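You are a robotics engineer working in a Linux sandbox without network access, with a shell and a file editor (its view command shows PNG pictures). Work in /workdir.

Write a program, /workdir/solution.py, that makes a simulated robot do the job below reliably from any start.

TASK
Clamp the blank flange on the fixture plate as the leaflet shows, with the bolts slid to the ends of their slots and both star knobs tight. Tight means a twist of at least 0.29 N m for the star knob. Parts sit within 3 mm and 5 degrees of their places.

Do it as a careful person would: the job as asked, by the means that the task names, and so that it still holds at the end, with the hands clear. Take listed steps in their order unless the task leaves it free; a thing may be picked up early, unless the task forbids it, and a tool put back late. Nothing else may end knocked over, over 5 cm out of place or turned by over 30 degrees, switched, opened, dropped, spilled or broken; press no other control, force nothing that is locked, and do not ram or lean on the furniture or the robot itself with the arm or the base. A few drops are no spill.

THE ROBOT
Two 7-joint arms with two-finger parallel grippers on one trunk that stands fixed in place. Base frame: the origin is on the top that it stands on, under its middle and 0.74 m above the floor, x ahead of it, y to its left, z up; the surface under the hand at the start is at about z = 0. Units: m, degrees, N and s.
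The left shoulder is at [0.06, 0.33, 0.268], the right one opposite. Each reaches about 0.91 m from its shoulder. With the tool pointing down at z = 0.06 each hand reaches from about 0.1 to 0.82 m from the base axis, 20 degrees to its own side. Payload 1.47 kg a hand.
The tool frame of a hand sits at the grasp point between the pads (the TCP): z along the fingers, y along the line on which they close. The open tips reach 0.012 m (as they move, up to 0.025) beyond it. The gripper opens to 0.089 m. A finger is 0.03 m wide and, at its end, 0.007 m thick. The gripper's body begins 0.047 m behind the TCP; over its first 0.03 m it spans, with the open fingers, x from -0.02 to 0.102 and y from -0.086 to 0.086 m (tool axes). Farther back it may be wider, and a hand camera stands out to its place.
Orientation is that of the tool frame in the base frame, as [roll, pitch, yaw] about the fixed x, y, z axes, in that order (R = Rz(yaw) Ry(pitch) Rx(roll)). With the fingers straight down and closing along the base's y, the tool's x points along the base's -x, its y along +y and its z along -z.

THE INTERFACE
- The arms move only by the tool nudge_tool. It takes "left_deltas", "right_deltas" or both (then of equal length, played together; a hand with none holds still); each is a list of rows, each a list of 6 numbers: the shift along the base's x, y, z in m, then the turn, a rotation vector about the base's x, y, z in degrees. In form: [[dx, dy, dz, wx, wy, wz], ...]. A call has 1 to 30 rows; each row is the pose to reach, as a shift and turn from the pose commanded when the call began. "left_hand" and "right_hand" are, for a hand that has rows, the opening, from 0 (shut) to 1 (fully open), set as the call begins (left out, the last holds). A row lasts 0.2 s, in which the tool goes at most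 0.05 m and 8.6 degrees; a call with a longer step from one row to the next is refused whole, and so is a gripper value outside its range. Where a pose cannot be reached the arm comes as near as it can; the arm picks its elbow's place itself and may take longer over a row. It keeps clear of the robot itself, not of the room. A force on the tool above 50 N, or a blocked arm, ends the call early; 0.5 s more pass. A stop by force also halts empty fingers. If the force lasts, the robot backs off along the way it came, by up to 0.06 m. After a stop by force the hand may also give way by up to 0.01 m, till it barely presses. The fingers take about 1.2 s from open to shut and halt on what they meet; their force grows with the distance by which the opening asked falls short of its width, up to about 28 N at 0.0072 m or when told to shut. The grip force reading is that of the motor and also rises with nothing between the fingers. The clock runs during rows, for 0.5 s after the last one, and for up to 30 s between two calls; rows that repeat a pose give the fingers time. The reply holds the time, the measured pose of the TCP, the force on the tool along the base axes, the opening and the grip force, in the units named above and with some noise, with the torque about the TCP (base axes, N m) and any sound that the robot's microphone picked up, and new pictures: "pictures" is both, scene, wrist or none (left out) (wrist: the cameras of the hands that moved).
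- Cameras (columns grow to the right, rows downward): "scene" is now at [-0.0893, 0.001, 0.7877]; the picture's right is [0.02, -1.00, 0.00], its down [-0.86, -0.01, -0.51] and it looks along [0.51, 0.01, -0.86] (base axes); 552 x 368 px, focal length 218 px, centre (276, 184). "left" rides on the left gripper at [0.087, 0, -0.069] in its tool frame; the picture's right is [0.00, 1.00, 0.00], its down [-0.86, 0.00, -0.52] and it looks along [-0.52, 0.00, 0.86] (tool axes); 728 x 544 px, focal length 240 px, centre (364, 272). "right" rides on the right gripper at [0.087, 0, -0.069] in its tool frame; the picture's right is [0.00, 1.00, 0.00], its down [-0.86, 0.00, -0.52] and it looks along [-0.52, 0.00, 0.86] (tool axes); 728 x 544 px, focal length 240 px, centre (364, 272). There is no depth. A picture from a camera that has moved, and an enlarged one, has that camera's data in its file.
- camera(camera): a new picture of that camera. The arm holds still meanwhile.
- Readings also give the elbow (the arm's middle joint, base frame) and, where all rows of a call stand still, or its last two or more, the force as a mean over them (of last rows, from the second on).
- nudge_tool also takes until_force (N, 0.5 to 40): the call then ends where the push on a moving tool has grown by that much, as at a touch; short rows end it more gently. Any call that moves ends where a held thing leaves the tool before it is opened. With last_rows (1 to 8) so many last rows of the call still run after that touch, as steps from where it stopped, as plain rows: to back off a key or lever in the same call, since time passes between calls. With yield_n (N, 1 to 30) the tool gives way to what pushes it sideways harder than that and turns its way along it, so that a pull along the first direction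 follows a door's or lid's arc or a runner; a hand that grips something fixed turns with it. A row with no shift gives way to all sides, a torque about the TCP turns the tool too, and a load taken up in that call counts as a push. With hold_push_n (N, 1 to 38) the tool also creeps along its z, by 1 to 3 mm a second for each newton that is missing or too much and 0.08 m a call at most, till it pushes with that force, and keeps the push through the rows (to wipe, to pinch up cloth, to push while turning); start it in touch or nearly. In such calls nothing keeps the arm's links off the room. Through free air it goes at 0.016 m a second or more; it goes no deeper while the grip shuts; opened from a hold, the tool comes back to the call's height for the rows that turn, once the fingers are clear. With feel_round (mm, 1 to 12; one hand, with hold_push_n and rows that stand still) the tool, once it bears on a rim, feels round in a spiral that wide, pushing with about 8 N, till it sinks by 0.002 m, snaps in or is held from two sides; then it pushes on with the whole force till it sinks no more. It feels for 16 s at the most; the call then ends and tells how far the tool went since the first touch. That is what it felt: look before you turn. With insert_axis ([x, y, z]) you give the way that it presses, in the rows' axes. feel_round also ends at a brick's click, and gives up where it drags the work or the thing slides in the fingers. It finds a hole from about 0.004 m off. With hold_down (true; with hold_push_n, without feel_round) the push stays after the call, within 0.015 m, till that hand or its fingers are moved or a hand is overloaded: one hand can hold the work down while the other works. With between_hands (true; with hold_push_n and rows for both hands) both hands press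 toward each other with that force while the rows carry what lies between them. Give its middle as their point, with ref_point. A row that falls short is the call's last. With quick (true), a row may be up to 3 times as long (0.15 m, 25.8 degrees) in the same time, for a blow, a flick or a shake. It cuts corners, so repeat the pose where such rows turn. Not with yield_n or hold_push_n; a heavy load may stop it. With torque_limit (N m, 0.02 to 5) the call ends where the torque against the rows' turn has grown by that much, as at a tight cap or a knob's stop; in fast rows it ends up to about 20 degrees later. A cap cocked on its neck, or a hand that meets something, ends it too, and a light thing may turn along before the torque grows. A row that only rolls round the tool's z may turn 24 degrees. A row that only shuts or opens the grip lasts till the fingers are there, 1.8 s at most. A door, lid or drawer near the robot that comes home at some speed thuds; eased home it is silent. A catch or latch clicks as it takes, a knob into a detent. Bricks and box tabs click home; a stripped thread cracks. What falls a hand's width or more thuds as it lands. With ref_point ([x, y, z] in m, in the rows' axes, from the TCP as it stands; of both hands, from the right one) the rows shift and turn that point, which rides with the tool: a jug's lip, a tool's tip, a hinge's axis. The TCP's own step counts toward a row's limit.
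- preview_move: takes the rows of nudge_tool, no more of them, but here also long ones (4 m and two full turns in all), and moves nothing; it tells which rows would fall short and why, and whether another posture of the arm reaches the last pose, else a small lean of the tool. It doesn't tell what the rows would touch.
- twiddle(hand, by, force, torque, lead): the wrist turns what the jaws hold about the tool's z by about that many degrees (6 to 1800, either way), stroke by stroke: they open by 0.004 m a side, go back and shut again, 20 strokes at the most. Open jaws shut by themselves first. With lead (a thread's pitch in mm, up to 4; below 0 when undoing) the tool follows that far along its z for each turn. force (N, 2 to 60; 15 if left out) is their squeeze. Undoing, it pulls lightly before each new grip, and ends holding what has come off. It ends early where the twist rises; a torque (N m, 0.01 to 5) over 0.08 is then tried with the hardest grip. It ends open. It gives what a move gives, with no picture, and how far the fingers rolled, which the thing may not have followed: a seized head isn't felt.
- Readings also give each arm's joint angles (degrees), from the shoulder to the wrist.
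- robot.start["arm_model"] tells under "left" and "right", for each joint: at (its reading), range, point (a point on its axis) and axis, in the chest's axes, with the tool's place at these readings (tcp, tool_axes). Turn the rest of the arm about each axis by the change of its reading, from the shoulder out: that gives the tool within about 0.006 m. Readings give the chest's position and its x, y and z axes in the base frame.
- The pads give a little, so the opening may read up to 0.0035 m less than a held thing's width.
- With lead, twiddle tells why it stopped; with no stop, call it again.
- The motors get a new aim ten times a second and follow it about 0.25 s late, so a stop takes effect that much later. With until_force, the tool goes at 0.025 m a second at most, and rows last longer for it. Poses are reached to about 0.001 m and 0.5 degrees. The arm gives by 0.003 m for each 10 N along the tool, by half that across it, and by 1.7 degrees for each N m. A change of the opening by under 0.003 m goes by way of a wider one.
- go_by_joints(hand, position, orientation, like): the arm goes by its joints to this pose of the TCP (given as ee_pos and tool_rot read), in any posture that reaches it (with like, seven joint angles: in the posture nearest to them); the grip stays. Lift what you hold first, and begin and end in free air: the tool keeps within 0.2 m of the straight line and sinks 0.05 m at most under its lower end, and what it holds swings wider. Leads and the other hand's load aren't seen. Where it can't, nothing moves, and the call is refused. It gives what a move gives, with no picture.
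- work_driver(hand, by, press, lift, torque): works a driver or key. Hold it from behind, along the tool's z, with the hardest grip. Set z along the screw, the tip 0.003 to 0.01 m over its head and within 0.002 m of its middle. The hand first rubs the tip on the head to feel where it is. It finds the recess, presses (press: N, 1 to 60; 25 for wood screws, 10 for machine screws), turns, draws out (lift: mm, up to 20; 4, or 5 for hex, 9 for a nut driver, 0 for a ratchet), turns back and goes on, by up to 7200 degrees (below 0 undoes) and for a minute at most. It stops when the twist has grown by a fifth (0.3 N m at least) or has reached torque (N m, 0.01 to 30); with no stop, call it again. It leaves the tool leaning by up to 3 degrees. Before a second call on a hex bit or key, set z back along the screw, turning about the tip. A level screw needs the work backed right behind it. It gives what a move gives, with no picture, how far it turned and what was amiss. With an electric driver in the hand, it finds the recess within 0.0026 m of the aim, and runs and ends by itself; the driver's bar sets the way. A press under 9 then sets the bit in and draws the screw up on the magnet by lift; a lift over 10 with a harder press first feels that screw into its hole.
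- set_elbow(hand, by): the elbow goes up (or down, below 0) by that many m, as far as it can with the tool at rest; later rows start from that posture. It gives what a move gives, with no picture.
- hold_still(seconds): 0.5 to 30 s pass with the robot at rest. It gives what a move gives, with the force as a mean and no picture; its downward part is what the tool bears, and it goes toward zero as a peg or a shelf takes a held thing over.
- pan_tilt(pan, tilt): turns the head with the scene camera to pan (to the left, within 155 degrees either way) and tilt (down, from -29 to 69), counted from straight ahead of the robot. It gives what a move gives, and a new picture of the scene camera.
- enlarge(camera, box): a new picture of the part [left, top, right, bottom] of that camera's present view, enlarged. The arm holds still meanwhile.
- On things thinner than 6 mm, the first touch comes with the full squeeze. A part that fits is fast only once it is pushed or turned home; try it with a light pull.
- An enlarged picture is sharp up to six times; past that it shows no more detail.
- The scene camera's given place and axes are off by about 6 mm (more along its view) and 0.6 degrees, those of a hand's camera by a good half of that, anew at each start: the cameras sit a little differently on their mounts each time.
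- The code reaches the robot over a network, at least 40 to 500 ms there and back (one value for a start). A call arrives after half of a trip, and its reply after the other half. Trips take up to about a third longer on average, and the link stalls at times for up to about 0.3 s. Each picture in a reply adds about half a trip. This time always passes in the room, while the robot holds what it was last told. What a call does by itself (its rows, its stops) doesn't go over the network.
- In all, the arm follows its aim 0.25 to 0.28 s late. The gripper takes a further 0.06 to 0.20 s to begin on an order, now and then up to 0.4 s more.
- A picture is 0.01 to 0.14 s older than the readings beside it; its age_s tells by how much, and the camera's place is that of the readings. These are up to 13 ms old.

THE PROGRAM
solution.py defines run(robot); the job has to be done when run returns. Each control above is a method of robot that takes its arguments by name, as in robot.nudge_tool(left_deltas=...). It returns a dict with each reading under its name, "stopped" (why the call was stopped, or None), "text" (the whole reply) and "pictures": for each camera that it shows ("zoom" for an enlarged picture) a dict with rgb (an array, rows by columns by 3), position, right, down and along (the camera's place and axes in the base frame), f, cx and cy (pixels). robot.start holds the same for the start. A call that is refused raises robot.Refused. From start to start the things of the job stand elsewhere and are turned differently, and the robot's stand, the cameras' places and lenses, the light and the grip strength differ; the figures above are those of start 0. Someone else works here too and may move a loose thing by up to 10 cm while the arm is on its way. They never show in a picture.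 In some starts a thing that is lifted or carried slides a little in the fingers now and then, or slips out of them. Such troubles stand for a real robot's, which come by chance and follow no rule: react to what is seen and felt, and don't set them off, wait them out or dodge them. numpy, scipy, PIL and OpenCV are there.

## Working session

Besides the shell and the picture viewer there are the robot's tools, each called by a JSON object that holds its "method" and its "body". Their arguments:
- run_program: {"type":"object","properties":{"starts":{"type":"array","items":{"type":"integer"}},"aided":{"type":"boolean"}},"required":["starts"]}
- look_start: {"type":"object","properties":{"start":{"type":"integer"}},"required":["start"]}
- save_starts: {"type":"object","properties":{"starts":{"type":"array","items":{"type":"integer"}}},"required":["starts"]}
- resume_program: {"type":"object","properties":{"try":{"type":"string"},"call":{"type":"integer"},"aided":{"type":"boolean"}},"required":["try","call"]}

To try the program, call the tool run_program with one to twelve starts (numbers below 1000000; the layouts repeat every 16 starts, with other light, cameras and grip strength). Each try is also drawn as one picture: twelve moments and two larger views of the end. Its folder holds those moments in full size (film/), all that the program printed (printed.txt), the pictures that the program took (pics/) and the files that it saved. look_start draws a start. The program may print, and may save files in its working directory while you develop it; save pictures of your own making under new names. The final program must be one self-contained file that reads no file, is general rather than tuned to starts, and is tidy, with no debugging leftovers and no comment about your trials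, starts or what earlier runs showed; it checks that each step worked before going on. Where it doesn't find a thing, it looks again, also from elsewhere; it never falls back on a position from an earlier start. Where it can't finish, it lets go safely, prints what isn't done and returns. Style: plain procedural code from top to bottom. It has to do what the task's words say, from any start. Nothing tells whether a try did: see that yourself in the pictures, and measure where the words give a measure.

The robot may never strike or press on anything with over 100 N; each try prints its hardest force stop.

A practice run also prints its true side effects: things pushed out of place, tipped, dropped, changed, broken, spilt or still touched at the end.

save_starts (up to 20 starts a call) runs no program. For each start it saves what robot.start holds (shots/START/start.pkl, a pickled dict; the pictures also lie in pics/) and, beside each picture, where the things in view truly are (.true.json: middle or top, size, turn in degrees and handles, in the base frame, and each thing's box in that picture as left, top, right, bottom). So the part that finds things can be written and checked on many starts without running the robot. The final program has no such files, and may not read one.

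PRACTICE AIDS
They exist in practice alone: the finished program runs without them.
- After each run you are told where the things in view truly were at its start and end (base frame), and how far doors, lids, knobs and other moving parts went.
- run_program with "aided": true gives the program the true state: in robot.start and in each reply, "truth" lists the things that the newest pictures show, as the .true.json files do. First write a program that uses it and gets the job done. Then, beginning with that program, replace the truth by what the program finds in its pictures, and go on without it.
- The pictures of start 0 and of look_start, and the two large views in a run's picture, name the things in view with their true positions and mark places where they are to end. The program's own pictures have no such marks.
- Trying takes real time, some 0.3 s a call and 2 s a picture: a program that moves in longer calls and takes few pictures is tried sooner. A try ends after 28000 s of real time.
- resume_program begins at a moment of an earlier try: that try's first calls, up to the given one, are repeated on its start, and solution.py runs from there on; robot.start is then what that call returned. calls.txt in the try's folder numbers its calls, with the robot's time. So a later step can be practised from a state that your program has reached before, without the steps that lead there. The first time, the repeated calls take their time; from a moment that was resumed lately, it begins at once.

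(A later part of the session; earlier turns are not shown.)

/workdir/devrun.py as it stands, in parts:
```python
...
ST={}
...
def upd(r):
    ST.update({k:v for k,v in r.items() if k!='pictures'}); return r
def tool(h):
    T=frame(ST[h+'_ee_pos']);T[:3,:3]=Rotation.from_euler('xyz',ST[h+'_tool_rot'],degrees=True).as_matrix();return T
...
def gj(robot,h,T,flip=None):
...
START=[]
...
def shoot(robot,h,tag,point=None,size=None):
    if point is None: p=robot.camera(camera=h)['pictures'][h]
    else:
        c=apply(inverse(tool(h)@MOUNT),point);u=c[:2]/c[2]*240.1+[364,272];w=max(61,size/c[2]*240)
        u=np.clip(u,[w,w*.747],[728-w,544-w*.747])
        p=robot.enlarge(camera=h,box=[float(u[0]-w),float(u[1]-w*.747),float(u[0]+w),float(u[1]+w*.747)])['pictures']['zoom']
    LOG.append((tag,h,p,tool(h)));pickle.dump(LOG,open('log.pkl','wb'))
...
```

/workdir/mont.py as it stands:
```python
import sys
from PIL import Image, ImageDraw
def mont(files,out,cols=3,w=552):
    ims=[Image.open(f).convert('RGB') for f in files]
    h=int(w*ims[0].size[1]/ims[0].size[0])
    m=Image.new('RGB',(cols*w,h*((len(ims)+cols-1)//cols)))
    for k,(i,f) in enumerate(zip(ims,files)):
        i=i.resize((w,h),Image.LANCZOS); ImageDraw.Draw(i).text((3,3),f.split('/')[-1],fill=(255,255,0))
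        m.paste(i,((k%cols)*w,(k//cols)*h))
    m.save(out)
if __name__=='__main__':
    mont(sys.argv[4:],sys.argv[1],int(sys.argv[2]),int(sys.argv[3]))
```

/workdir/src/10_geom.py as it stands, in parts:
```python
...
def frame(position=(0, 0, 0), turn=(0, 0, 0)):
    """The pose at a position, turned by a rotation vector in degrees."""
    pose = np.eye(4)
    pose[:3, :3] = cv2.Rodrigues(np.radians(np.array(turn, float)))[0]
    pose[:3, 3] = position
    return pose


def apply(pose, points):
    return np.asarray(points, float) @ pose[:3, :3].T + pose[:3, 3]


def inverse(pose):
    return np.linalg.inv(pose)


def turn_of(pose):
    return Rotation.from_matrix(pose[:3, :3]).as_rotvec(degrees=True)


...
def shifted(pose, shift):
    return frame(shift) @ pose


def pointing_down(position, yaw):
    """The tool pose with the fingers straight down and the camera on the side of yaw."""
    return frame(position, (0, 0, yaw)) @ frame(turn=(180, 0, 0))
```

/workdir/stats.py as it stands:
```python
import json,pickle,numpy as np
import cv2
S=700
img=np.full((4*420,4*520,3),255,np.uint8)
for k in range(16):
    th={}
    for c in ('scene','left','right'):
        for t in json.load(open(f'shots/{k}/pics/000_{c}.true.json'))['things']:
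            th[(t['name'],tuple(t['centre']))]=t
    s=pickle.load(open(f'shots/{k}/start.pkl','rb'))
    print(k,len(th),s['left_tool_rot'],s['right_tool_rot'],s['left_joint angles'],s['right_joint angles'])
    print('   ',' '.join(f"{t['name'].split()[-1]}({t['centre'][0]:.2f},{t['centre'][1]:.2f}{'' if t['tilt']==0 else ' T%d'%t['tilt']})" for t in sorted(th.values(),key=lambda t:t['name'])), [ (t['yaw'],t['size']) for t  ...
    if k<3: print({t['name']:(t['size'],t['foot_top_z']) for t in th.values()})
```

View /workdir/pics/leaf.png

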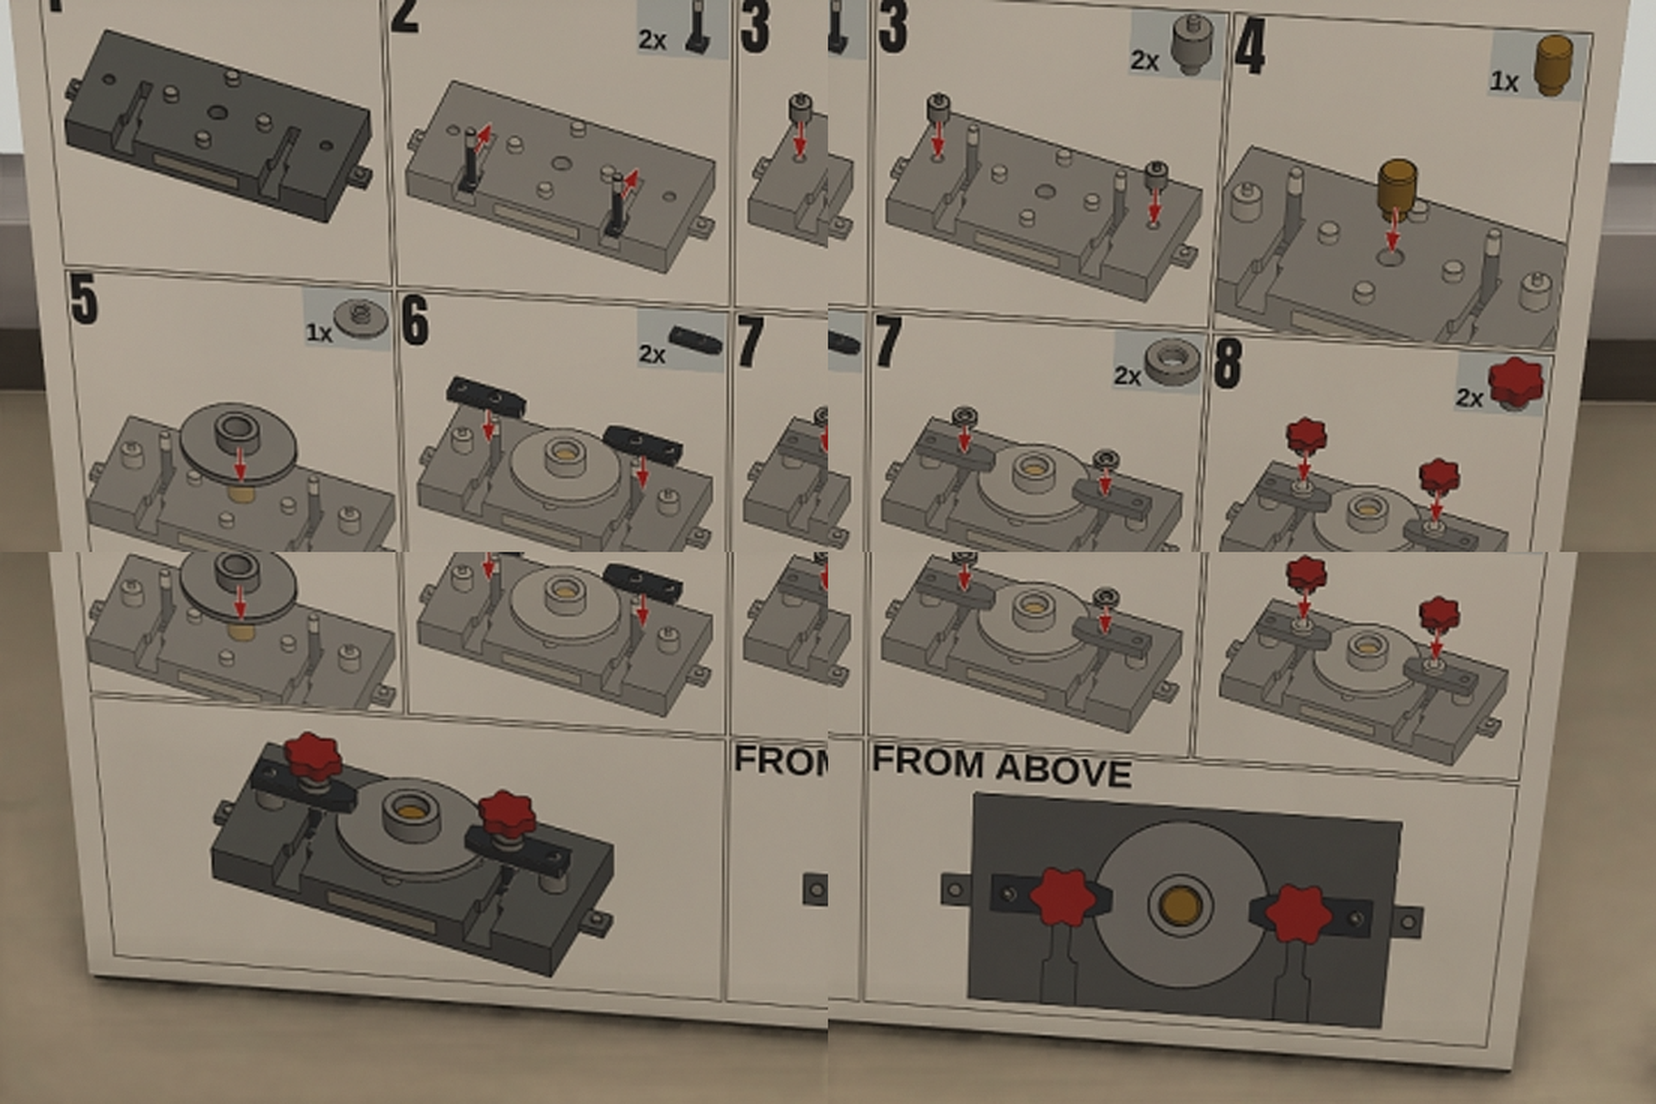

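```bash
cd /workdir && python3 stats.py | grep -v '^[0-9]' | grep -v '^{'; cat fit3.py; python3 mont.py pics/m.png 3 600 runs/006_start0/pics/{005_right,006_zoom,019_right,020_zoom,034_right,035_zoom}.png
```

```text
    flange(0.46,0.44) plug(0.18,0.09) strap(0.51,-0.23) strap(0.36,-0.32) post(0.37,0.30) post(0.19,0.30) leaflet(0.61,0.07) holder(0.27,0.37) bolt(0.36,-0.40) bolt(0.38,-0.21) knob(0.17,-0.25) knob(0.20,-0.33) washer(0.43,-0.09) washer(0.51,-0.33) [(-95.0, [0.42, 0.193, 0.265])]
    flange(0.09,0.17) plug(0.21,0.25) strap(0.34,-0.19) strap(0.09,0.02) post(0.32,0.42) post(0.30,0.29) leaflet(0.56,0.11) holder(0.21,0.37) bolt(0.16,-0.10) bolt(0.26,-0.16) knob(0.24,-0.30) knob(0.24,-0.46) washer(0.16,-0.02) washer(0.18,-0.20) [(-86.0, [0.42, 0.193, 0.265])]
    flange(0.39,0.53) plug(0.34,0.40) strap(0.26,-0.20) strap(0.57,-0.15) post(0.14,0.18) post(0.43,0.31) leaflet(0.59,0.19) holder(0.27,0.47) bolt(0.43,-0.17) bolt(0.15,-0.19) knob(0.39,-0.06) knob(0.20,-0.33) washer(0.35,-0.24) washer(0.48,-0.16) [(-92.0, [0.42, 0.193, 0.265])]
    flange(0.40,0.21) plug(0.15,0.23) strap(0.38,-0.44) strap(0.23,-0.34) post(0.33,0.38) post(0.16,0.08) leaflet(0.54,-0.09) holder(0.27,0.27) bolt(0.11,-0.09) bolt(0.34,-0.35) knob(0.15,-0.43) knob(0.34,-0.27) washer(0.15,-0.34) washer(0.20,-0.20) [(-87.0, [0.42, 0.193, 0.265])]
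    flange(0.56,0.49) plug(0.16,0.25) strap(0.18,0.06) strap(0.50,-0.10) post(0.34,0.41) leaflet(0.61,0.16) holder(0.27,0.47) bolt(0.41,-0.11) bolt(0.42,-0.04) knob(0.15,-0.06) knob(0.23,-0.08) washer(0.39,-0.18) washer(0.29,-0.23) [(-92.0, [0.42, 0.193, 0.265])]
    flange(0.44,0.40) plug(0.10,0.23) strap(0.27,-0.18) strap(0.29,-0.42) post(0.33,0.47) post(0.44,0.12) leaflet(0.60,0.08) holder(0.27,0.37) bolt(0.41,-0.14) bolt(0.19,0.10) knob(0.49,-0.24) knob(0.40,-0.30) washer(0.08,-0.10) washer(0.28,-0.33) [(-91.0, [0.42, 0.193, 0.265])]
    flange(0.45,0.38) plug(0.42,0.51) strap(0.34,-0.32) strap(0.44,-0.13) post(0.20,0.17) post(0.19,0.31) leaflet(0.60,0.04) holder(0.27,0.37) bolt(0.15,-0.20) bolt(0.24,0.03) knob(0.42,-0.38) knob(0.12,-0.08) washer(0.48,-0.23) washer(0.23,-0.12) [(-90.0, [0.42, 0.193, 0.265])]
    flange(0.44,0.15) plug(0.10,0.09) strap(0.28,-0.77) strap(0.33,-0.52) post(0.09,-0.11) post(0.17,-0.13) leaflet(0.60,-0.33) holder(0.27,0.07) bolt(0.45,-0.18) bolt(0.19,-0.27) knob(0.11,-0.47) knob(0.31,-0.66) washer(0.24,-0.45) washer(0.18,-0.61) [(-97.0, [0.42, 0.193, 0.265])]
    flange(0.48,0.43) plug(0.26,0.58) strap(0.26,-0.24) strap(0.08,-0.18) post(0.45,0.11) post(0.18,0.25) leaflet(0.60,0.08) holder(0.27,0.42) bolt(0.09,0.07) bolt(0.40,-0.05) knob(0.24,-0.10) knob(0.38,-0.13) washer(0.22,-0.00) washer(0.17,-0.17) [(-94.0, [0.42, 0.193, 0.265])]
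    flange(0.51,0.45) plug(0.42,0.31) strap(0.11,-0.21) strap(0.34,-0.18) post(0.36,0.31) post(0.20,0.02) leaflet(0.62,0.11) holder(0.27,0.37) bolt(0.18,0.09) bolt(0.33,-0.41) knob(0.40,-0.29) knob(0.59,-0.22) washer(0.18,-0.32) washer(0.24,-0.10) [(-89.0, [0.42, 0.193, 0.265])]
    flange(0.39,0.00) plug(0.13,-0.15) strap(0.26,-0.73) strap(0.07,-0.63) post(0.24,-0.07) post(0.43,0.16) leaflet(0.59,-0.17) holder(0.27,0.07) bolt(0.26,-0.45) bolt(0.15,-0.44) knob(0.44,-0.70) knob(0.48,-0.51) washer(0.39,-0.45) washer(0.36,-0.59) [(-85.0, [0.42, 0.193, 0.265])]
    flange(0.39,0.31) plug(0.17,0.21) strap(0.27,-0.49) post(0.34,0.17) post(0.21,0.16) leaflet(0.59,-0.07) holder(0.27,0.27) bolt(0.17,0.00) bolt(0.40,-0.27) knob(0.28,-0.23) knob(0.20,-0.37) washer(0.50,-0.47) washer(0.44,-0.18) [(-86.0, [0.42, 0.193, 0.265])]
    flange(0.49,0.34) plug(0.13,0.22) strap(0.22,-0.22) strap(0.36,-0.53) post(0.22,0.14) post(0.34,0.34) leaflet(0.56,-0.13) holder(0.27,0.27) bolt(0.22,0.01) bolt(0.12,-0.05) knob(0.21,-0.07) knob(0.28,-0.31) washer(0.41,-0.41) washer(0.25,-0.47) [(-106.0, [0.42, 0.193, 0.265])]
    flange(0.42,0.43) plug(0.23,0.12) strap(0.19,0.01) strap(0.50,-0.30) post(0.27,0.25) post(0.42,0.29) leaflet(0.59,0.06) holder(0.27,0.37) bolt(0.10,-0.18) bolt(0.34,-0.22) knob(0.23,-0.17) knob(0.25,-0.42) washer(0.35,-0.17) washer(0.17,-0.32) [(-96.0, [0.42, 0.193, 0.265])]
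    flange(0.51,0.38) plug(0.17,0.10) strap(0.38,-0.17) strap(0.13,-0.00) post(0.41,0.47) post(0.49,0.27) leaflet(0.60,0.01) holder(0.27,0.37) bolt(0.41,-0.26) bolt(0.15,-0.32) knob(0.20,-0.14) knob(0.51,-0.29) washer(0.21,-0.06) washer(0.23,-0.31) [(-90.0, [0.42, 0.193, 0.265])]
    flange(0.48,0.31) plug(0.26,0.44) strap(0.29,-0.44) post(0.32,0.21) post(0.12,0.17) leaflet(0.57,-0.10) holder(0.27,0.27) bolt(0.16,-0.12) bolt(0.22,-0.28) knob(0.41,-0.25) knob(0.34,-0.35) washer(0.13,-0.22) washer(0.23,-0.23) [(-95.0, [0.42, 0.193, 0.265])]
from fitplate import *
import pickle,sys
L=pickle.load(open('runs/006_start0/log.pkl','rb'))
MOUNT=frame((0.087,0,-0.069));MOUNT[:3,:3]=np.array([[0,1,0],[-0.8557,0,-0.5175],[-0.5175,0,0.8557]]).T
x=np.load('cal0tool.npy')
def views(tag):
    V=[]
    for t,h,p,T in L:
        if t==tag:
            v=view(p);k=6*(h=='left');v['pose']=T@MOUNT@frame(x[k:k+3]*MM,x[k+3:k+6]);V.append(v)
    return V
def star(R,r,p):
    a=np.arange(72)*2*np.pi/72;rad=r+(R-r)*((1+np.cos(6*a))/2)**p
    return np.c_[rad*np.cos(a),rad*np.sin(a)]
M={
'bolt':(lambda d:shape([solid(oblong(-d['a'],d['a'],-d['a'],d['a']),0,d['h'],'d')]+turned([(d['r'],d['h']),(d['r'],d['t']),(d['r2'],d['t']),(d['r2'],d['c']),(d['r3'],d['top'])],'m')),dict(a=12,h=7,r=5.8,t=58,r2=6,c=76,r3=5,top=78),(0.377,-0.215,136)),
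'post':(lambda d:shape(turned([(d['r0'],0),(d['r0'],d['z0']),(d['r'],d['z0']),(d['r'],d['z1']),(d['rp'],d['z1']),(d['rp'],d['zc']),(d['rt'],d['top'])],'m')),dict(r0=5.5,z0=12,r=12,z1=31,rp=4,zc=38,rt=2.5,top=40),(0.369,0.296,0)),
'plug':(lambda d:shape(turned([(d['r0'],0),(d['r0'],d['z0']),(d['r'],d['z0']),(d['r'],d['z1']),(d['rt'],d['top'])],'m')),dict(r0=10,z0=14,r=15,z1=43,rt=12.5,top=46),(0.177,0.086,0)),
'flange':(lambda d:shape(turned([(d['R'],0),(d['R'],d['z0']),(d['r'],d['z0']),(d['r'],d['top'])],'m'),[hole(d['b'],d['top'])]),dict(R=65,z0=10,r=23,top=32,b=16),(0.459,0.442,0)),
'washer':(lambda d:shape(turned([(d['R'],0),(d['R'],d['top'])],'m'),[hole(d['b'],d['top'])]),dict(R=14,top=8,b=7.3),(0.509,-0.327,0)),
'strap':(lambda d:shape([solid([[-d['L'],-d['w']],[d['n'],-d['w']],[d['L'],-d['nw']],[d['L'],d['nw']],[d['n'],d['w']],[-d['L'],d['w']]],0,d['top'],'d')],[hole(d['r1'],d['top'],d['x1']),hole(d['r2'],d['top'],d['x2'])]),dict(L=44.5,w=14,n=26,nw=8,top=14,r1=7.5,x1=9,r2=5,x2=-32),(0.363,-0.321,5)),
'knob':(lambda d:shape(turned([(d['h'],0),(d['h'],d['z0'])],'m')+[solid(star(d['R'],d['r'],d['p']),d['z0'],d['top'],'r')]),dict(h=11,z0=16,R=25,r=19.5,p=1,top=30),(0.17,-0.248,35)),
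}
ims=[]
for name in sys.argv[1:]:
    mk,d,(px,py,yaw)=M[name];V=views(name);keys=list(d);y=np.r_[px*1000,py*1000,yaw,list(d.values())].astype(float);y+=np.random.rand(len(y))*0.02
    def pts(y):
        m=mk(dict(zip(keys,y[3:])));F=frame((y[0]*MM,y[1]*MM,0),(0,0,y[2]));return m,F
    for it,reach in enumerate((14,10,8,6,5,4,4)):
        m,F=pts(y);I=[visible(m,F,v) for v in V];Ms=[measure(v,apply(F,m['points'][i]),m['tangents'][i]@F[:3,:3].T,reach) for v,i in zip(V,I)]
        def res(y):
            m,F=pts(y);return np.concatenate([((project(v,apply(F,m['points'][i]))-q)*n).sum(1)[ok] for v,i,(q,n,ok) in zip(V,I,Ms)])
        r=res(y);J=np.array([(res(y+e*1e-5)-r)/1e-5 for e in np.eye(len(y))]).T;dy=np.zeros(len(y))
        J[np.abs(J)>100]=0
        for k in range(8):
            w=1/(1+((r+J@dy)/(reach/5))**2)
            dy=-np.linalg.solve(J.T@(J*w[:,None])+np.diag(np.r_[0.01,0.01,0.1,np.full(len(keys),1e4 if it<1 else 5)]),J.T@(w*r))
        y+=dy
    print(name,y[:3],{k:round(float(v),2) for k,v in zip(keys,y[3:])},np.median(np.abs(r)))
    m,F=pts(y)
    for v in V: ims.append(draw(v,apply(F,m['points'][visible(m,F,v)]),None,scale=1)[20:524,114:614])
Image.fromarray(np.concatenate([np.concatenate(ims[i:i+3],1) for i in range(0,len(ims),3)])).save('pics/m.png')
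```

View /workdir/pics/m.png

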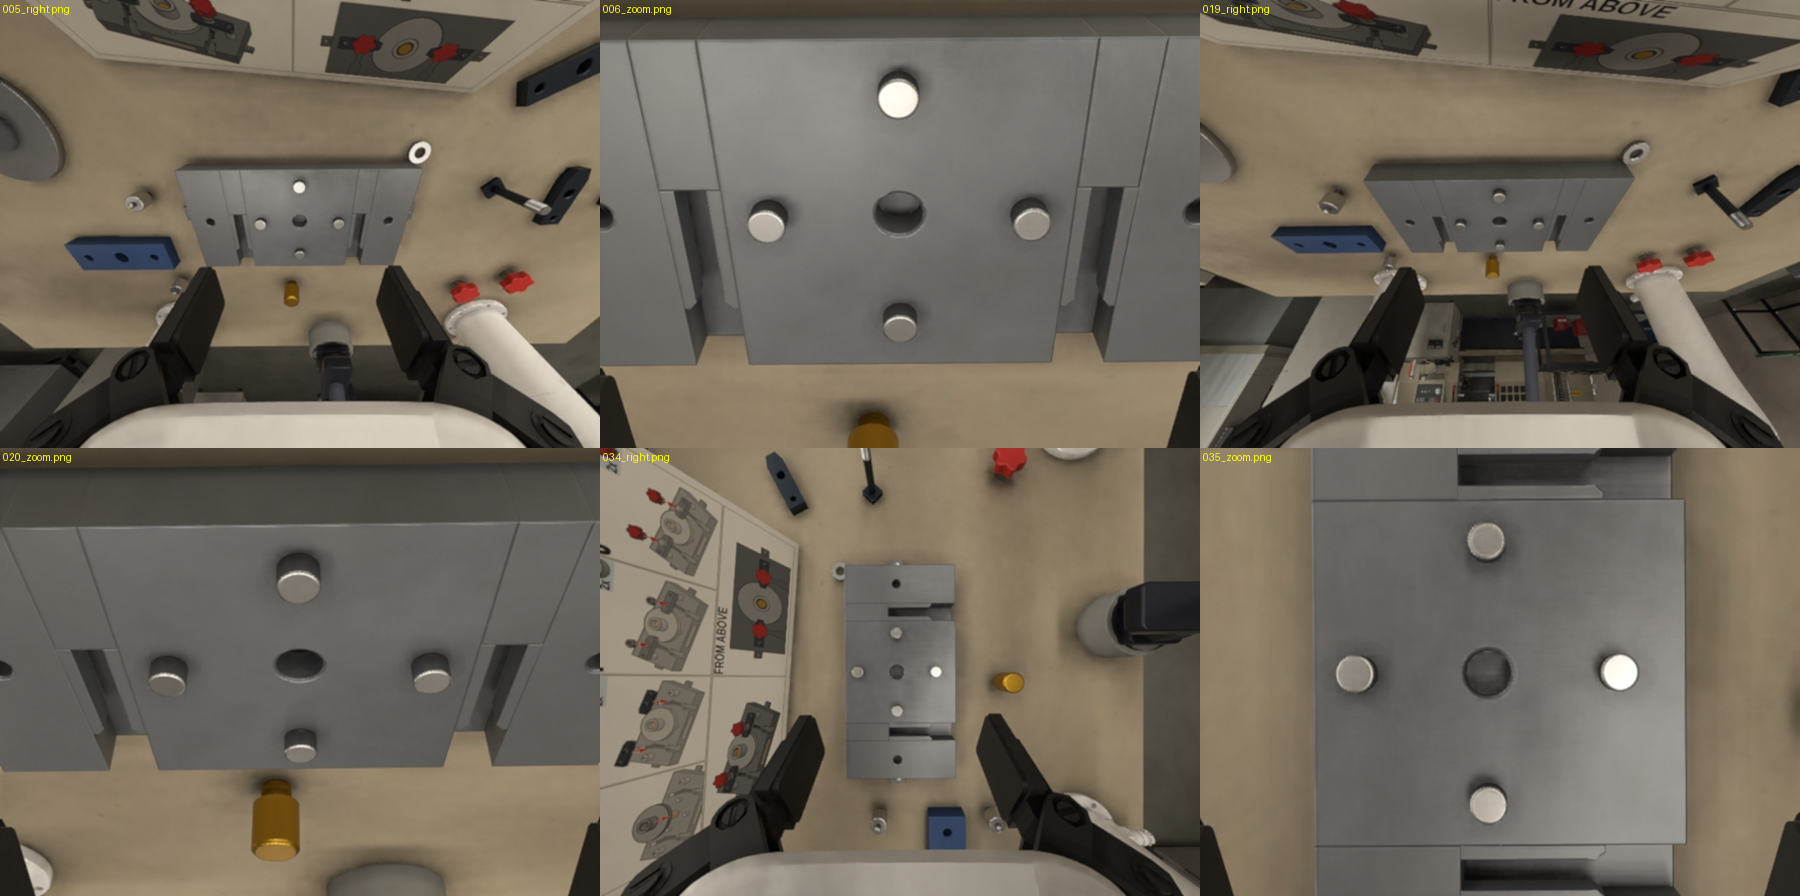

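```bash
cd /workdir && cat > mech.py <<'EOF'

def fmt(h): 
    T=tool(h);return f"t={ST['time']:.1f} p={(T[:3,3]*1000).round(1)} F={ST[h+'_contact_force']} M={ST[h+'_moment']} w={ST[h+'_gripper_width']} g={ST[h+'_gripper_force']} stop={ST['stopped']}"
def mv(robot,h,T,step=0.03,grip=None,**kw):
    C=tool(h);d=T[:3,3]-C[:3,3];w=turn_of(T@inverse(C))
    n=int(max(1,np.ceil(np.linalg.norm(d)/step),np.ceil(np.linalg.norm(w)/8)));n=min(n,30)
    a={h+'_deltas':[(np.r_[d,w]*(k+1)/n).tolist() for k in range(n)]}
    if grip is not None:a[h+'_hand']=grip
    r=upd(robot.nudge_tool(**a,**kw));print('  mv',kw,fmt(h),'err',((tool(h)-T)[:3,3]*1000).round(1),turn_of(tool(h)@inverse(T)).round(2));return r
def grip(robot,h,o):
    r=upd(robot.nudge_tool(**{h+'_deltas':[[0]*6],h+'_hand':o}));print('  grip',fmt(h))
def at(T,z):
    T=T.copy();T[2,3]=z;return T
def feel(robot,h,n=8,mm=4):
    r=upd(robot.nudge_tool(**{h+'_deltas':[[0]*6]*3},hold_push_n=n,feel_round=mm));print('  feel',fmt(h),r['text'][:400])
def pick(robot,h,name,xy,yaw,z,w):
    print('PICK',name);T=pointing_down((*xy,z),yaw)
    gj(robot,h,at(T,0.18),False);mv(robot,h,at(T,z+0.08),grip=(w+0.018)/0.089);mv(robot,h,at(T,z+0.08))
    shoot(robot,h,name+'_before',np.r_[xy,0.01],0.07)
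    mv(robot,h,at(T,z+0.01),until_force=8);mv(robot,h,T,until_force=8);grip(robot,h,0)
    mv(robot,h,at(T,0.18));shoot(robot,h,name+'_hand',apply(tool(h),(0,0,0.025)),0.07)
PL=frame((0.3402,0.0701,0))
def insert(robot,h,name,xy,yaw,z,zin,w):
    T=PL@pointing_down((*xy,z),yaw)
    gj(robot,h,at(T,0.18),False);mv(robot,h,at(T,zin+0.006));mv(robot,h,at(T,zin+0.004))
    shoot(robot,h,name+'_over',apply(tool(h),(0,0,0.03)),0.07)
    mv(robot,h,at(T,z-0.004),step=0.002,until_force=5)
    print('  left to go',(tool(h)[2,3]-z)*1000)
    if tool(h)[2,3]-z>0.002: feel(robot,h);print('  left to go',(tool(h)[2,3]-z)*1000)
    return T
def release(robot,h,name,w):
    grip(robot,h,(w+0.014)/0.089);T=tool(h);mv(robot,h,at(T,T[2,3]+0.05));shoot(robot,h,name+'_done',apply(T,(0,0,0.03)),0.08);mv(robot,h,at(T,0.18))
def park(robot,h):
    s=1 if h=='left' else -1
    mv(robot,h,at(tool(h),0.36)) if tool(h)[2,3]>0.25 else mv(robot,h,at(tool(h),0.25));gj(robot,h,pointing_down((0.15,s*0.68,0.3),s*75),False)
EOF
cat > exp.py <<'EOF'
def run(robot):
    START.append(robot.start);upd(robot.start)
    park(robot,'left');h='right'
    for xy,yaw,y in (((0.377,-0.215),46,0.087),((0.362,-0.402),16,-0.087)):
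        pick(robot,h,'bolt',xy,yaw,0.075,0.012)
        T=PL@pointing_down((-0.069,y,0.075+0.014),90)
        gj(robot,h,at(T,0.18),False);mv(robot,h,at(T,0.075+0.040));mv(robot,h,at(T,0.075+0.038))
        shoot(robot,h,'bolt_over',apply(tool(h),(0,0,0.06)),0.07)
        mv(robot,h,at(T,0.075+0.004),step=0.002,until_force=5)
        shoot(robot,h,'bolt_in',apply(tool(h),(0,0,0.06)),0.07)
        mv(robot,h,shifted(tool(h),(0,0,0.0012)))
        mv(robot,h,shifted(tool(h),(0.08,0,0)),step=0.003,until_force=6)
        release(robot,h,'bolt',0.012)
    park(robot,'right');h='left'
    for xy,yaw,y in (((0.369,0.296),0,0.128),((0.194,0.296),None,-0.128)):
        if yaw is None: park(robot,'left');continue
        pick(robot,h,'post',xy,yaw,0.042,0.024)
        insert(robot,h,'post',(0,y),-90,0.042+0.022,0.042+0.034,0.024)
        release(robot,h,'post',0.024)
EOF
cat src/10_geom.py src/20_model.py src/40_kin.py devrun.py mech.py exp.py > solution.py
```

```text
(no output)
```

{"method": "run_program", "body": {"starts": [0], "aided": true}}

```text
start 0: the program ran to its end; ended at 101 s after 67 calls; force stops 0; side effects: none; picture: runs/008_start0/film.png
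truly, at the start (base frame, m): centring plug middle [0.177, 0.086, 0.023], turned 138.0 degrees; blank flange middle [0.459, 0.442, 0.016], turned 14.0 degrees; heel post middle [0.369, 0.296, 0.02], turned -12.0 degrees; slot bolt middle [0.362, -0.402, 0.039], turned -164.0 degrees; clamp strap middle [0.513, -0.228, 0.007], turned 117.0 degrees; thick washer middle [0.429, -0.09, 0.004], turned -49.0 degrees; heel post middle [0.194, 0.296, 0.02], turned -94.0 degrees; slot bolt middle [0.377, -0.215, 0.039], turned 136.0 degrees; clamp strap middle [0.363, -0.321, 0.007], turned -175.0 degrees; thick washer middle [0.509, -0.327, 0.004], turned 34.0 degrees; star knob middle [0.17, -0.248, 0.015], turned 35.0 degrees; star knob middle [0.198, -0.332, 0.015], turned -132.0 degrees; leaflet middle [0.607, 0.069, 0.133], turned -95.0 degrees; pin holder middle [0.265, 0.37, 0.011], turned -90.0 degrees
truly, at the end (base frame, m): centring plug middle [0.177, 0.086, 0.023], turned 138.0 degrees; blank flange middle [0.459, 0.442, 0.016], turned 14.0 degrees; heel post middle [0.34, 0.198, 0.042], turned -102.0 degrees; slot bolt middle [0.34, -0.017, 0.051], turned -90.0 degrees; clamp strap middle [0.513, -0.228, 0.007], turned 117.0 degrees; thick washer middle [0.429, -0.09, 0.004], turned -49.0 degrees; heel post middle [0.194, 0.296, 0.02], turned -94.0 degrees; slot bolt middle [0.34, 0.158, 0.051], turned -180.0 degrees; clamp strap middle [0.363, -0.321, 0.007], turned -175.0 degrees; thick washer middle [0.509, -0.327, 0.004], turned 34.0 degrees; star knob middle [0.17, -0.248, 0.015], turned 35.0 degrees; star knob middle [0.198, -0.332, 0.015], turned -132.0 degrees; pin holder middle [0.265, 0.37, 0.011], turned -90.0 degrees
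 mv {'until_force': 8} t=80.8 p=[370.1 296.3  41.7] F=[-0.1, -0.6, 0.1] M=[-0.04, 0.03, -0.05] w=0.0424 g=0.0 stop=None err [ 1.1  0.3 -0.3] [-0.1 -0.2 -0.1]
  grip t=82.2 p=[369.2 296.3  41.6] F=[0.7, -0.7, 0.6] M=[-0.04, -0.01, -0.01] w=0.0237 g=27.7 stop=None
  mv {} t=83.9 p=[366.5 292.8 182.1] F=[0.5, -0.6, -1.8] M=[0.03, -0.01, -0.01] w=0.0237 g=27.8 stop=None err [-2.5 -3.2  2.1] [ 0.4  0.2 -0. ]
gj left 2.4 s err [ 0.3  0.7 -0.1] [-0.3  0.1 -0. ] [ 27. -29.  -2. 152.  -1.  57. -64.] [26.2, -28.8, -1.2, 152.1, -0.4, 56.6, -64.6] None
  mv {} t=87.7 p=[337.6 196.8  81.3] F=[0.2, 0.4, -0.9] M=[0.04, -0.01, 0.02] w=0.0237 g=28.4 stop=None err [-2.6 -1.3 -0.7] [ 0.1 -0.2  0.1]
  mv {} t=88.5 p=[340.9 197.7  79.4] F=[0.8, -0.1, -1.1] M=[0.0, -0.03, -0.03] w=0.0237 g=27.6 stop=None err [ 0.7 -0.4 -0.6] [ 0.1 -0.2  0.2]
  mv {'until_force': 5} t=90.5 p=[340.9 198.4  74.1] F=[0.4, -0.2, 0.2] M=[-0.02, 0.02, -0.03] w=0.0237 g=28.0 stop=stopped in row 6 (left hand): the force on the tool changed by as much as was asked; the commanded pose now lies on the row's line, as far along as the tool got err [ 0.7  0.3 14.1] [ 0.1  0.2 -0.1]
  left to go 10.099999999999998
  feel t=93.7 p=[339.5 198.2  63.6] F=[-0.9, -0.3, 0.5] M=[0.02, 0.03, -0.02] w=0.0237 g=27.9 stop=stopped in row 3 (left hand): it sank and bears again, or is held from two sides; the commanded pose is now the measured one time: 93.7
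left_ee_pos: [0.3395, 0.1982, 0.0636]
left_tool_rot: [-179.9, -0.1, -90.1]
left_contact_force: [-0.9, -0.3, 0.5]
left_mean force: [-1.9, -0.8, 4.72]
left_moment: [0.02, 0.03, -0.02]
left_gripper_width: 0.0237
left_gripper_force: 27.9
left_joint angles: [26.3, -11.8, -1.2, 161.2, -0.4, 30.5, -64.6]
left_elbow: [0.0518, 0.3346, 0.566]
right_ee_pos: [0.1499, -0.6799, 0.2999]
right_tool_rot
  left to go -0.3999999999999976
  grip t=94.9 p=[339.5 198.2  63.6] F=[-0.2, -0.6, 0.6] M=[0.0, 0.02, -0.01] w=0.0376 g=0.0 stop=None
  mv {} t=95.9 p=[338.4 197.7 114.1] F=[0.2, 0.5, 0.5] M=[0.03, -0.02, 0.0] w=0.0376 g=0.0 stop=None err [-1.1 -0.5  0.5] [-0.  -0.1  0. ]
  mv {} t=97.3 p=[341.8 197.7 179.5] F=[0.4, -0.1, -0.2] M=[0.0, -0.01, 0.01] w=0.0376 g=0.1 stop=None err [ 2.3 -0.5 -0.5] [-0.1 -0.1  0. ]
  mv {} t=98.6 p=[340.7 197.9 249.1] F=[0.7, 0.1, -0.6] M=[0.04, -0.02, -0.02] w=0.0376 g=0.1 stop=None err [-1.1  0.2 -0.9] [ 0.1 -0.  -0. ]
gj left 2.7 s err [-0.5  0.3 -0.2] [-0.2 -0.1  0. ] [-74. -23.  -1. 128.  -1.  75.  -0.] [-71.7, -22.7, -3.4, 127.3, -1.2, 75.6, 0.4] None
```

```bash
cd /workdir && cut -c1-260 runs/008_start0/printed.txt | head -60; python3 mont.py pics/m.png 4 450 runs/008_start0/pics/*zoom.png
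```

```text
  mv {} t=0.8 p=[375.9 104.5 360.8] F=[0.2, -0.9, -0.5] M=[-0.02, 0.04, 0.05] w=0.0889 g=0.1 stop=None err [-1.3 -0.8  0.8] [0. 0. 0.]
gj left 3.7 s err [-0.7  0.2 -0.1] [-0.1 -0.3  0. ] [-74. -23.  -1. 128.  -1.  75.  -0.] [-71.2, -22.9, -3.9, 127.5, -1.2, 75.4, 0.5] None
PICK bolt
gj right 2.9 s err [-0.2  0.   0.3] [ 0.  -0.1  0.1] [ 15. -23.   5. 147.   2.  55. -28.] [14.9, -22.9, 4.8, 147.5, 2.2, 55.2, -28.0] None
  mv {} t=8.8 p=[ 377.9 -215.9  154.5] F=[-1.0, 0.6, -0.7] M=[0.01, 0.03, 0.03] w=0.0297 g=0.0 stop=None err [ 0.9 -0.9 -0.5] [-0.08  0.35 -0.  ]
  mv {} t=9.7 p=[ 376.5 -214.3  154.5] F=[0.5, 0.6, -0.6] M=[0.01, -0.01, -0.03] w=0.0297 g=0.0 stop=None err [-0.5  0.7 -0.5] [-0.07 -0.21 -0.  ]
  mv {'until_force': 8} t=13.2 p=[ 377.8 -216.7   85.8] F=[0.9, -0.3, 0.7] M=[-0.01, -0.01, -0.02] w=0.0297 g=0.1 stop=None err [ 0.8 -1.7  0.8] [-0.07 -0.21 -0.  ]
  mv {'until_force': 8} t=14.3 p=[ 377.3 -214.7   75.8] F=[0.4, 0.3, -0.5] M=[0.01, -0.03, 0.01] w=0.0297 g=0.1 stop=None err [0.3 0.3 0.8] [-0.07  0.21 -0.  ]
  grip t=15.7 p=[ 377.2 -214.9   75.7] F=[0.1, -0.7, 0.0] M=[0.0, 0.03, -0.01] w=0.0117 g=28.2 stop=None
  mv {} t=17.1 p=[ 377.6 -216.2  180. ] F=[0.3, -0.6, -1.0] M=[-0.07, 0.01, -0.02] w=0.0117 g=27.8 stop=None err [ 0.6 -1.2  0. ] [-0.    0.14 -0.  ]
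gj right 2.8 s err [ 0.7 -1.1 -0.4] [ 0.   0.1 -0.1] [ 69.  14.  -3. 107.   1.  59. -24.] [69.5, 14.1, -3.3, 107.4, 1.0, 58.6, -24.2] None
  mv {} t=21.9 p=[271.5 157.2 115.4] F=[0.1, -0.7, -0.6] M=[-0.01, 0.0, 0.02] w=0.0117 g=27.3 stop=None err [0.3 0.1 0.4] [ 0.   0.1 -0. ]
  mv {} t=22.8 p=[271.3 157.4 112.6] F=[0.3, 0.1, 0.1] M=[0.02, 0.01, -0.01] w=0.0117 g=27.9 stop=None err [ 0.1  0.3 -0.4] [-0.1  0.1 -0. ]
  mv {'until_force': 5} t=26.7 p=[269.7 158.1  88.2] F=[0.7, 0.1, -0.4] M=[-0.03, -0.03, -0.04] w=0.0117 g=27.8 stop=stopped in row 16 (right hand): the force on the tool changed by as much as was asked; the commanded pose now lies on the row's line, as far al
  mv {} t=27.7 p=[270.2 157.1  88.9] F=[-0.3, -0.1, -0.6] M=[-0.02, 0.01, 0.0] w=0.0117 g=28.0 stop=None err [ 0.5 -1.  -0.5] [-0.   0.1 -0. ]
  mv {'until_force': 6} t=33.7 p=[340.8 158.1  88.1] F=[-0.7, -1.3, -0.2] M=[-0.06, 0.11, -0.05] w=0.0117 g=27.5 stop=stopped in row 27 (right hand): the force on the tool changed by as much as was asked; the commanded pose now lies on the row's line, as far a
  grip t=34.7 p=[340.8 158.2  88.1] F=[0.1, 0.4, 0.2] M=[0.0, -0.01, -0.01] w=0.0262 g=0.2 stop=None
  mv {} t=35.8 p=[339.6 155.  138.2] F=[0.9, -0.3, -1.1] M=[-0.01, 0.03, 0.0] w=0.0262 g=0.2 stop=None err [-1.2 -3.2  0.1] [ 0.3 -0.3  0. ]
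  mv {} t=37.0 p=[340.5 160.1 181.3] F=[0.3, 0.0, 0.5] M=[-0.02, 0.0, 0.0] w=0.0262 g=0.1 stop=None err [-0.3  1.9  1.3] [-0.2  0.1 -0. ]
PICK bolt
gj right 2.5 s err [-0.8 -0.1 -0.3] [-0.  -0.2 -0.3] [-10. -29.  -3. 152.  -2.  57. -28.] [-10.0, -29.0, -3.3, 152.3, -1.9, 56.5, -27.6] None
  mv {} t=40.9 p=[ 362.5 -401.3  155.8] F=[-0.6, -0.9, 0.1] M=[0.0, -0.02, 0.01] w=0.0299 g=0.0 stop=None err [0.5 0.7 0.8] [-0.06  0.19  0.3 ]
  mv {} t=41.7 p=[ 361.7 -402.5  154.4] F=[-1.2, -0.1, -0.2] M=[-0.02, -0.05, -0.01] w=0.0299 g=0.0 stop=None err [-0.3 -0.5 -0.6] [-0.03  0.1  -0.2 ]
  mv {'until_force': 8} t=45.3 p=[ 362.5 -401.9   85.9] F=[-0.2, 0.5, -0.2] M=[0.03, -0.02, -0.04] w=0.0299 g=0.0 stop=None err [0.5 0.1 0.9] [-0.01 -0.32  0.3 ]
  mv {'until_force': 8} t=46.4 p=[ 361.7 -401.1   76.2] F=[0.0, 0.5, 0.0] M=[-0.01, -0.02, -0.02] w=0.0299 g=0.0 stop=None err [-0.3  0.9  1.2] [-0.05  0.19 -0.2 ]
  grip t=47.8 p=[ 361.7 -401.2   76.1] F=[1.0, -0.3, -0.9] M=[-0.01, 0.03, 0.01] w=0.0116 g=27.9 stop=None
  mv {} t=49.2 p=[ 361.  -403.5  178.9] F=[0.2, 0.5, -0.8] M=[0.02, -0.01, 0.03] w=0.0116 g=27.9 stop=None err [-1.  -1.5 -1.1] [0.33 0.3  0.3 ]
gj right 2.1 s err [-0.7  0.   0. ] [-0.   0.2  0.2] [ 48. -14.   8. 140.   2.  54. -36.] [48.4, -14.3, 7.4, 140.1, 2.4, 54.3, -36.1] None
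  mv {} t=52.6 p=[270.7 -16.5 115.3] F=[0.8, 0.0, -0.8] M=[0.0, -0.02, -0.03] w=0.0116 g=27.8 stop=None err [-0.5  0.4  0.3] [ 0.   0.1 -0. ]
  mv {} t=53.4 p=[272.  -16.6 113.5] F=[0.4, 0.7, -1.2] M=[-0.03, 0.02, -0.01] w=0.0116 g=28.0 stop=None err [0.8 0.3 0.5] [ 0.  -0.4  0.1]
  mv {'until_force': 5} t=57.2 p=[271.8 -17.   87.9] F=[1.0, -0.1, -0.9] M=[-0.02, 0.03, -0.01] w=0.0116 g=27.3 stop=stopped in row 15 (right hand): the force on the tool changed by as much as was asked; the commanded pose now lies on the row's line, as far al
  mv {} t=58.2 p=[271.5 -17.2  88.6] F=[0.2, -0.3, -0.9] M=[0.01, 0.05, 0.0] w=0.0116 g=28.1 stop=None err [-0.3 -0.2 -0.5] [ 0.  0. -0.]
  mv {'until_force': 6} t=64.2 p=[341.3 -17.2  88.4] F=[-0.3, 0.9, -3.2] M=[0.05, -0.02, -0.02] w=0.0116 g=27.6 stop=stopped in row 27 (right hand): the force on the tool changed by as much as was asked; the commanded pose now lies on the row's line, as far al
  grip t=65.4 p=[341.9 -16.8  89.9] F=[0.3, 0.3, -0.4] M=[-0.03, 0.01, -0.01] w=0.0259 g=0.0 stop=None
  mv {} t=66.5 p=[340.3 -17.3 140.8] F=[0.0, 0.1, -0.1] M=[-0.02, 0.03, -0.05] w=0.0259 g=0.1 stop=None err [-1.6 -0.5  0.9] [ 0.1 -0.1 -0. ]
  mv {} t=67.8 p=[343.2 -17.5 179.8] F=[-0.6, 0.2, 0.0] M=[0.01, -0.01, 0.0] w=0.0259 g=0.1 stop=None err [ 1.3 -0.7 -0.2] [ 0.  0. -0.]
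  mv {} t=69.0 p=[345.  -17.9 249.5] F=[0.5, 0.8, -0.4] M=[0.03, 0.02, 0.03] w=0.0259 g=0.0 stop=None err [ 1.8 -0.4 -0.5] [ 0.1 -0.   0. ]
gj right 3.2 s err [-0.2  0.  -0.1] [ 0.  -0.1 -0. ] [-74. -23.  -1. 127.  -1.  75.   0.] [-71.4, -22.9, -3.5, 127.5, -1.4, 75.4, 0.7] None
PICK post
gj left 2.2 s err [ 0.2 -0.4 -0.5] [ 0.1  0.2 -0.2] [  1. -29.   5. 152.   3.  57.   4.] [1.2, -28.4, 4.9, 151.7, 2.7, 56.8, 3.9] None
  mv {} t=75.5 p=[372.4 296.8 126.4] F=[-0.2, 0.8, 0.2] M=[-0.01, -0.04, -0.05] w=0.0424 g=0.2 stop=None err [3.4 0.8 4.4] [-0.1 -0.1  0.4]
  mv {} t=76.3 p=[367.3 295.4 120.5] F=[-0.2, -0.1, 0.6] M=[0.02, 0.02, 0.01] w=0.0424 g=0.1 stop=None err [-1.7 -0.6 -1.5] [-0.1 -0.1 -0.1]
  mv {'until_force': 8} t=79.9 p=[367.7 297.9  50.1] F=[-0.2, -0.9, 0.4] M=[0.0, 0.0, -0.02] w=0.0424 g=0.1 stop=None err [-1.3  1.9 -1.9] [-0.1 -0.1 -0.1]
  mv {'until_force': 8} t=80.8 p=[370.1 296.3  41.7] F=[-0.1, -0.6, 0.1] M=[-0.04, 0.03, -0.05] w=0.0424 g=0.0 stop=None err [ 1.1  0.3 -0.3] [-0.1 -0.2 -0.1]
  grip t=82.2 p=[369.2 296.3  41.6] F=[0.7, -0.7, 0.6] M=[-0.04, -0.01, -0.01] w=0.0237 g=27.7 stop=None
  mv {} t=83.9 p=[366.5 292.8 182.1] F=[0.5, -0.6, -1.8] M=[0.03, -0.01, -0.01] w=0.0237 g=27.8 stop=None err [-2.5 -3.2  2.1] [ 0.4  0.2 -0. ]
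gj left 2.4 s err [ 0.3  0.7 -0.1] [-0.3  0.1 -0. ] [ 27. -29.  -2. 152.  -1.  57. -64.] [26.2, -28.8, -1.2, 152.1, -0.4, 56.6, -64.6] None
  mv {} t=87.7 p=[337.6 196.8  81.3] F=[0.2, 0.4, -0.9] M=[0.04, -0.01, 0.02] w=0.0237 g=28.4 stop=None err [-2.6 -1.3 -0.7] [ 0.1 -0.2  0.1]
  mv {} t=88.5 p=[340.9 197.7  79.4] F=[0.8, -0.1, -1.1] M=[0.0, -0.03, -0.03] w=0.0237 g=27.6 stop=None err [ 0.7 -0.4 -0.6] [ 0.1 -0.2  0.2]
  mv {'until_force': 5} t=90.5 p=[340.9 198.4  74.1] F=[0.4, -0.2, 0.2] M=[-0.02, 0.02, -0.03] w=0.0237 g=28.0 stop=stopped in row 6 (left hand): the force on the tool changed by as much as was asked; the commanded pose now lies on the row's line, as far along
  left to go 10.099999999999998
  feel t=93.7 p=[339.5 198.2  63.6] F=[-0.9, -0.3, 0.5] M=[0.02, 0.03, -0.02] w=0.0237 g=27.9 stop=stopped in row 3 (left hand): it sank and bears again, or is held from two sides; the commanded pose is now the measured one time: 93.7
left_ee_pos: [0.3395, 0.1982, 0.0636]
left_tool_rot: [-179.9, -0.1, -90.1]
left_contact_force: [-0.9, -0.3, 0.5]
left_mean force: [-1.9, -0.8, 4.72]
left_moment: [0.02, 0.03, -0.02]
left_gripper_width: 0.0237
left_gripper_force: 27.9
left_joint angles: [26.3, -11.8, -1.2, 161.2, -0.4, 30.5, -64.6]
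```

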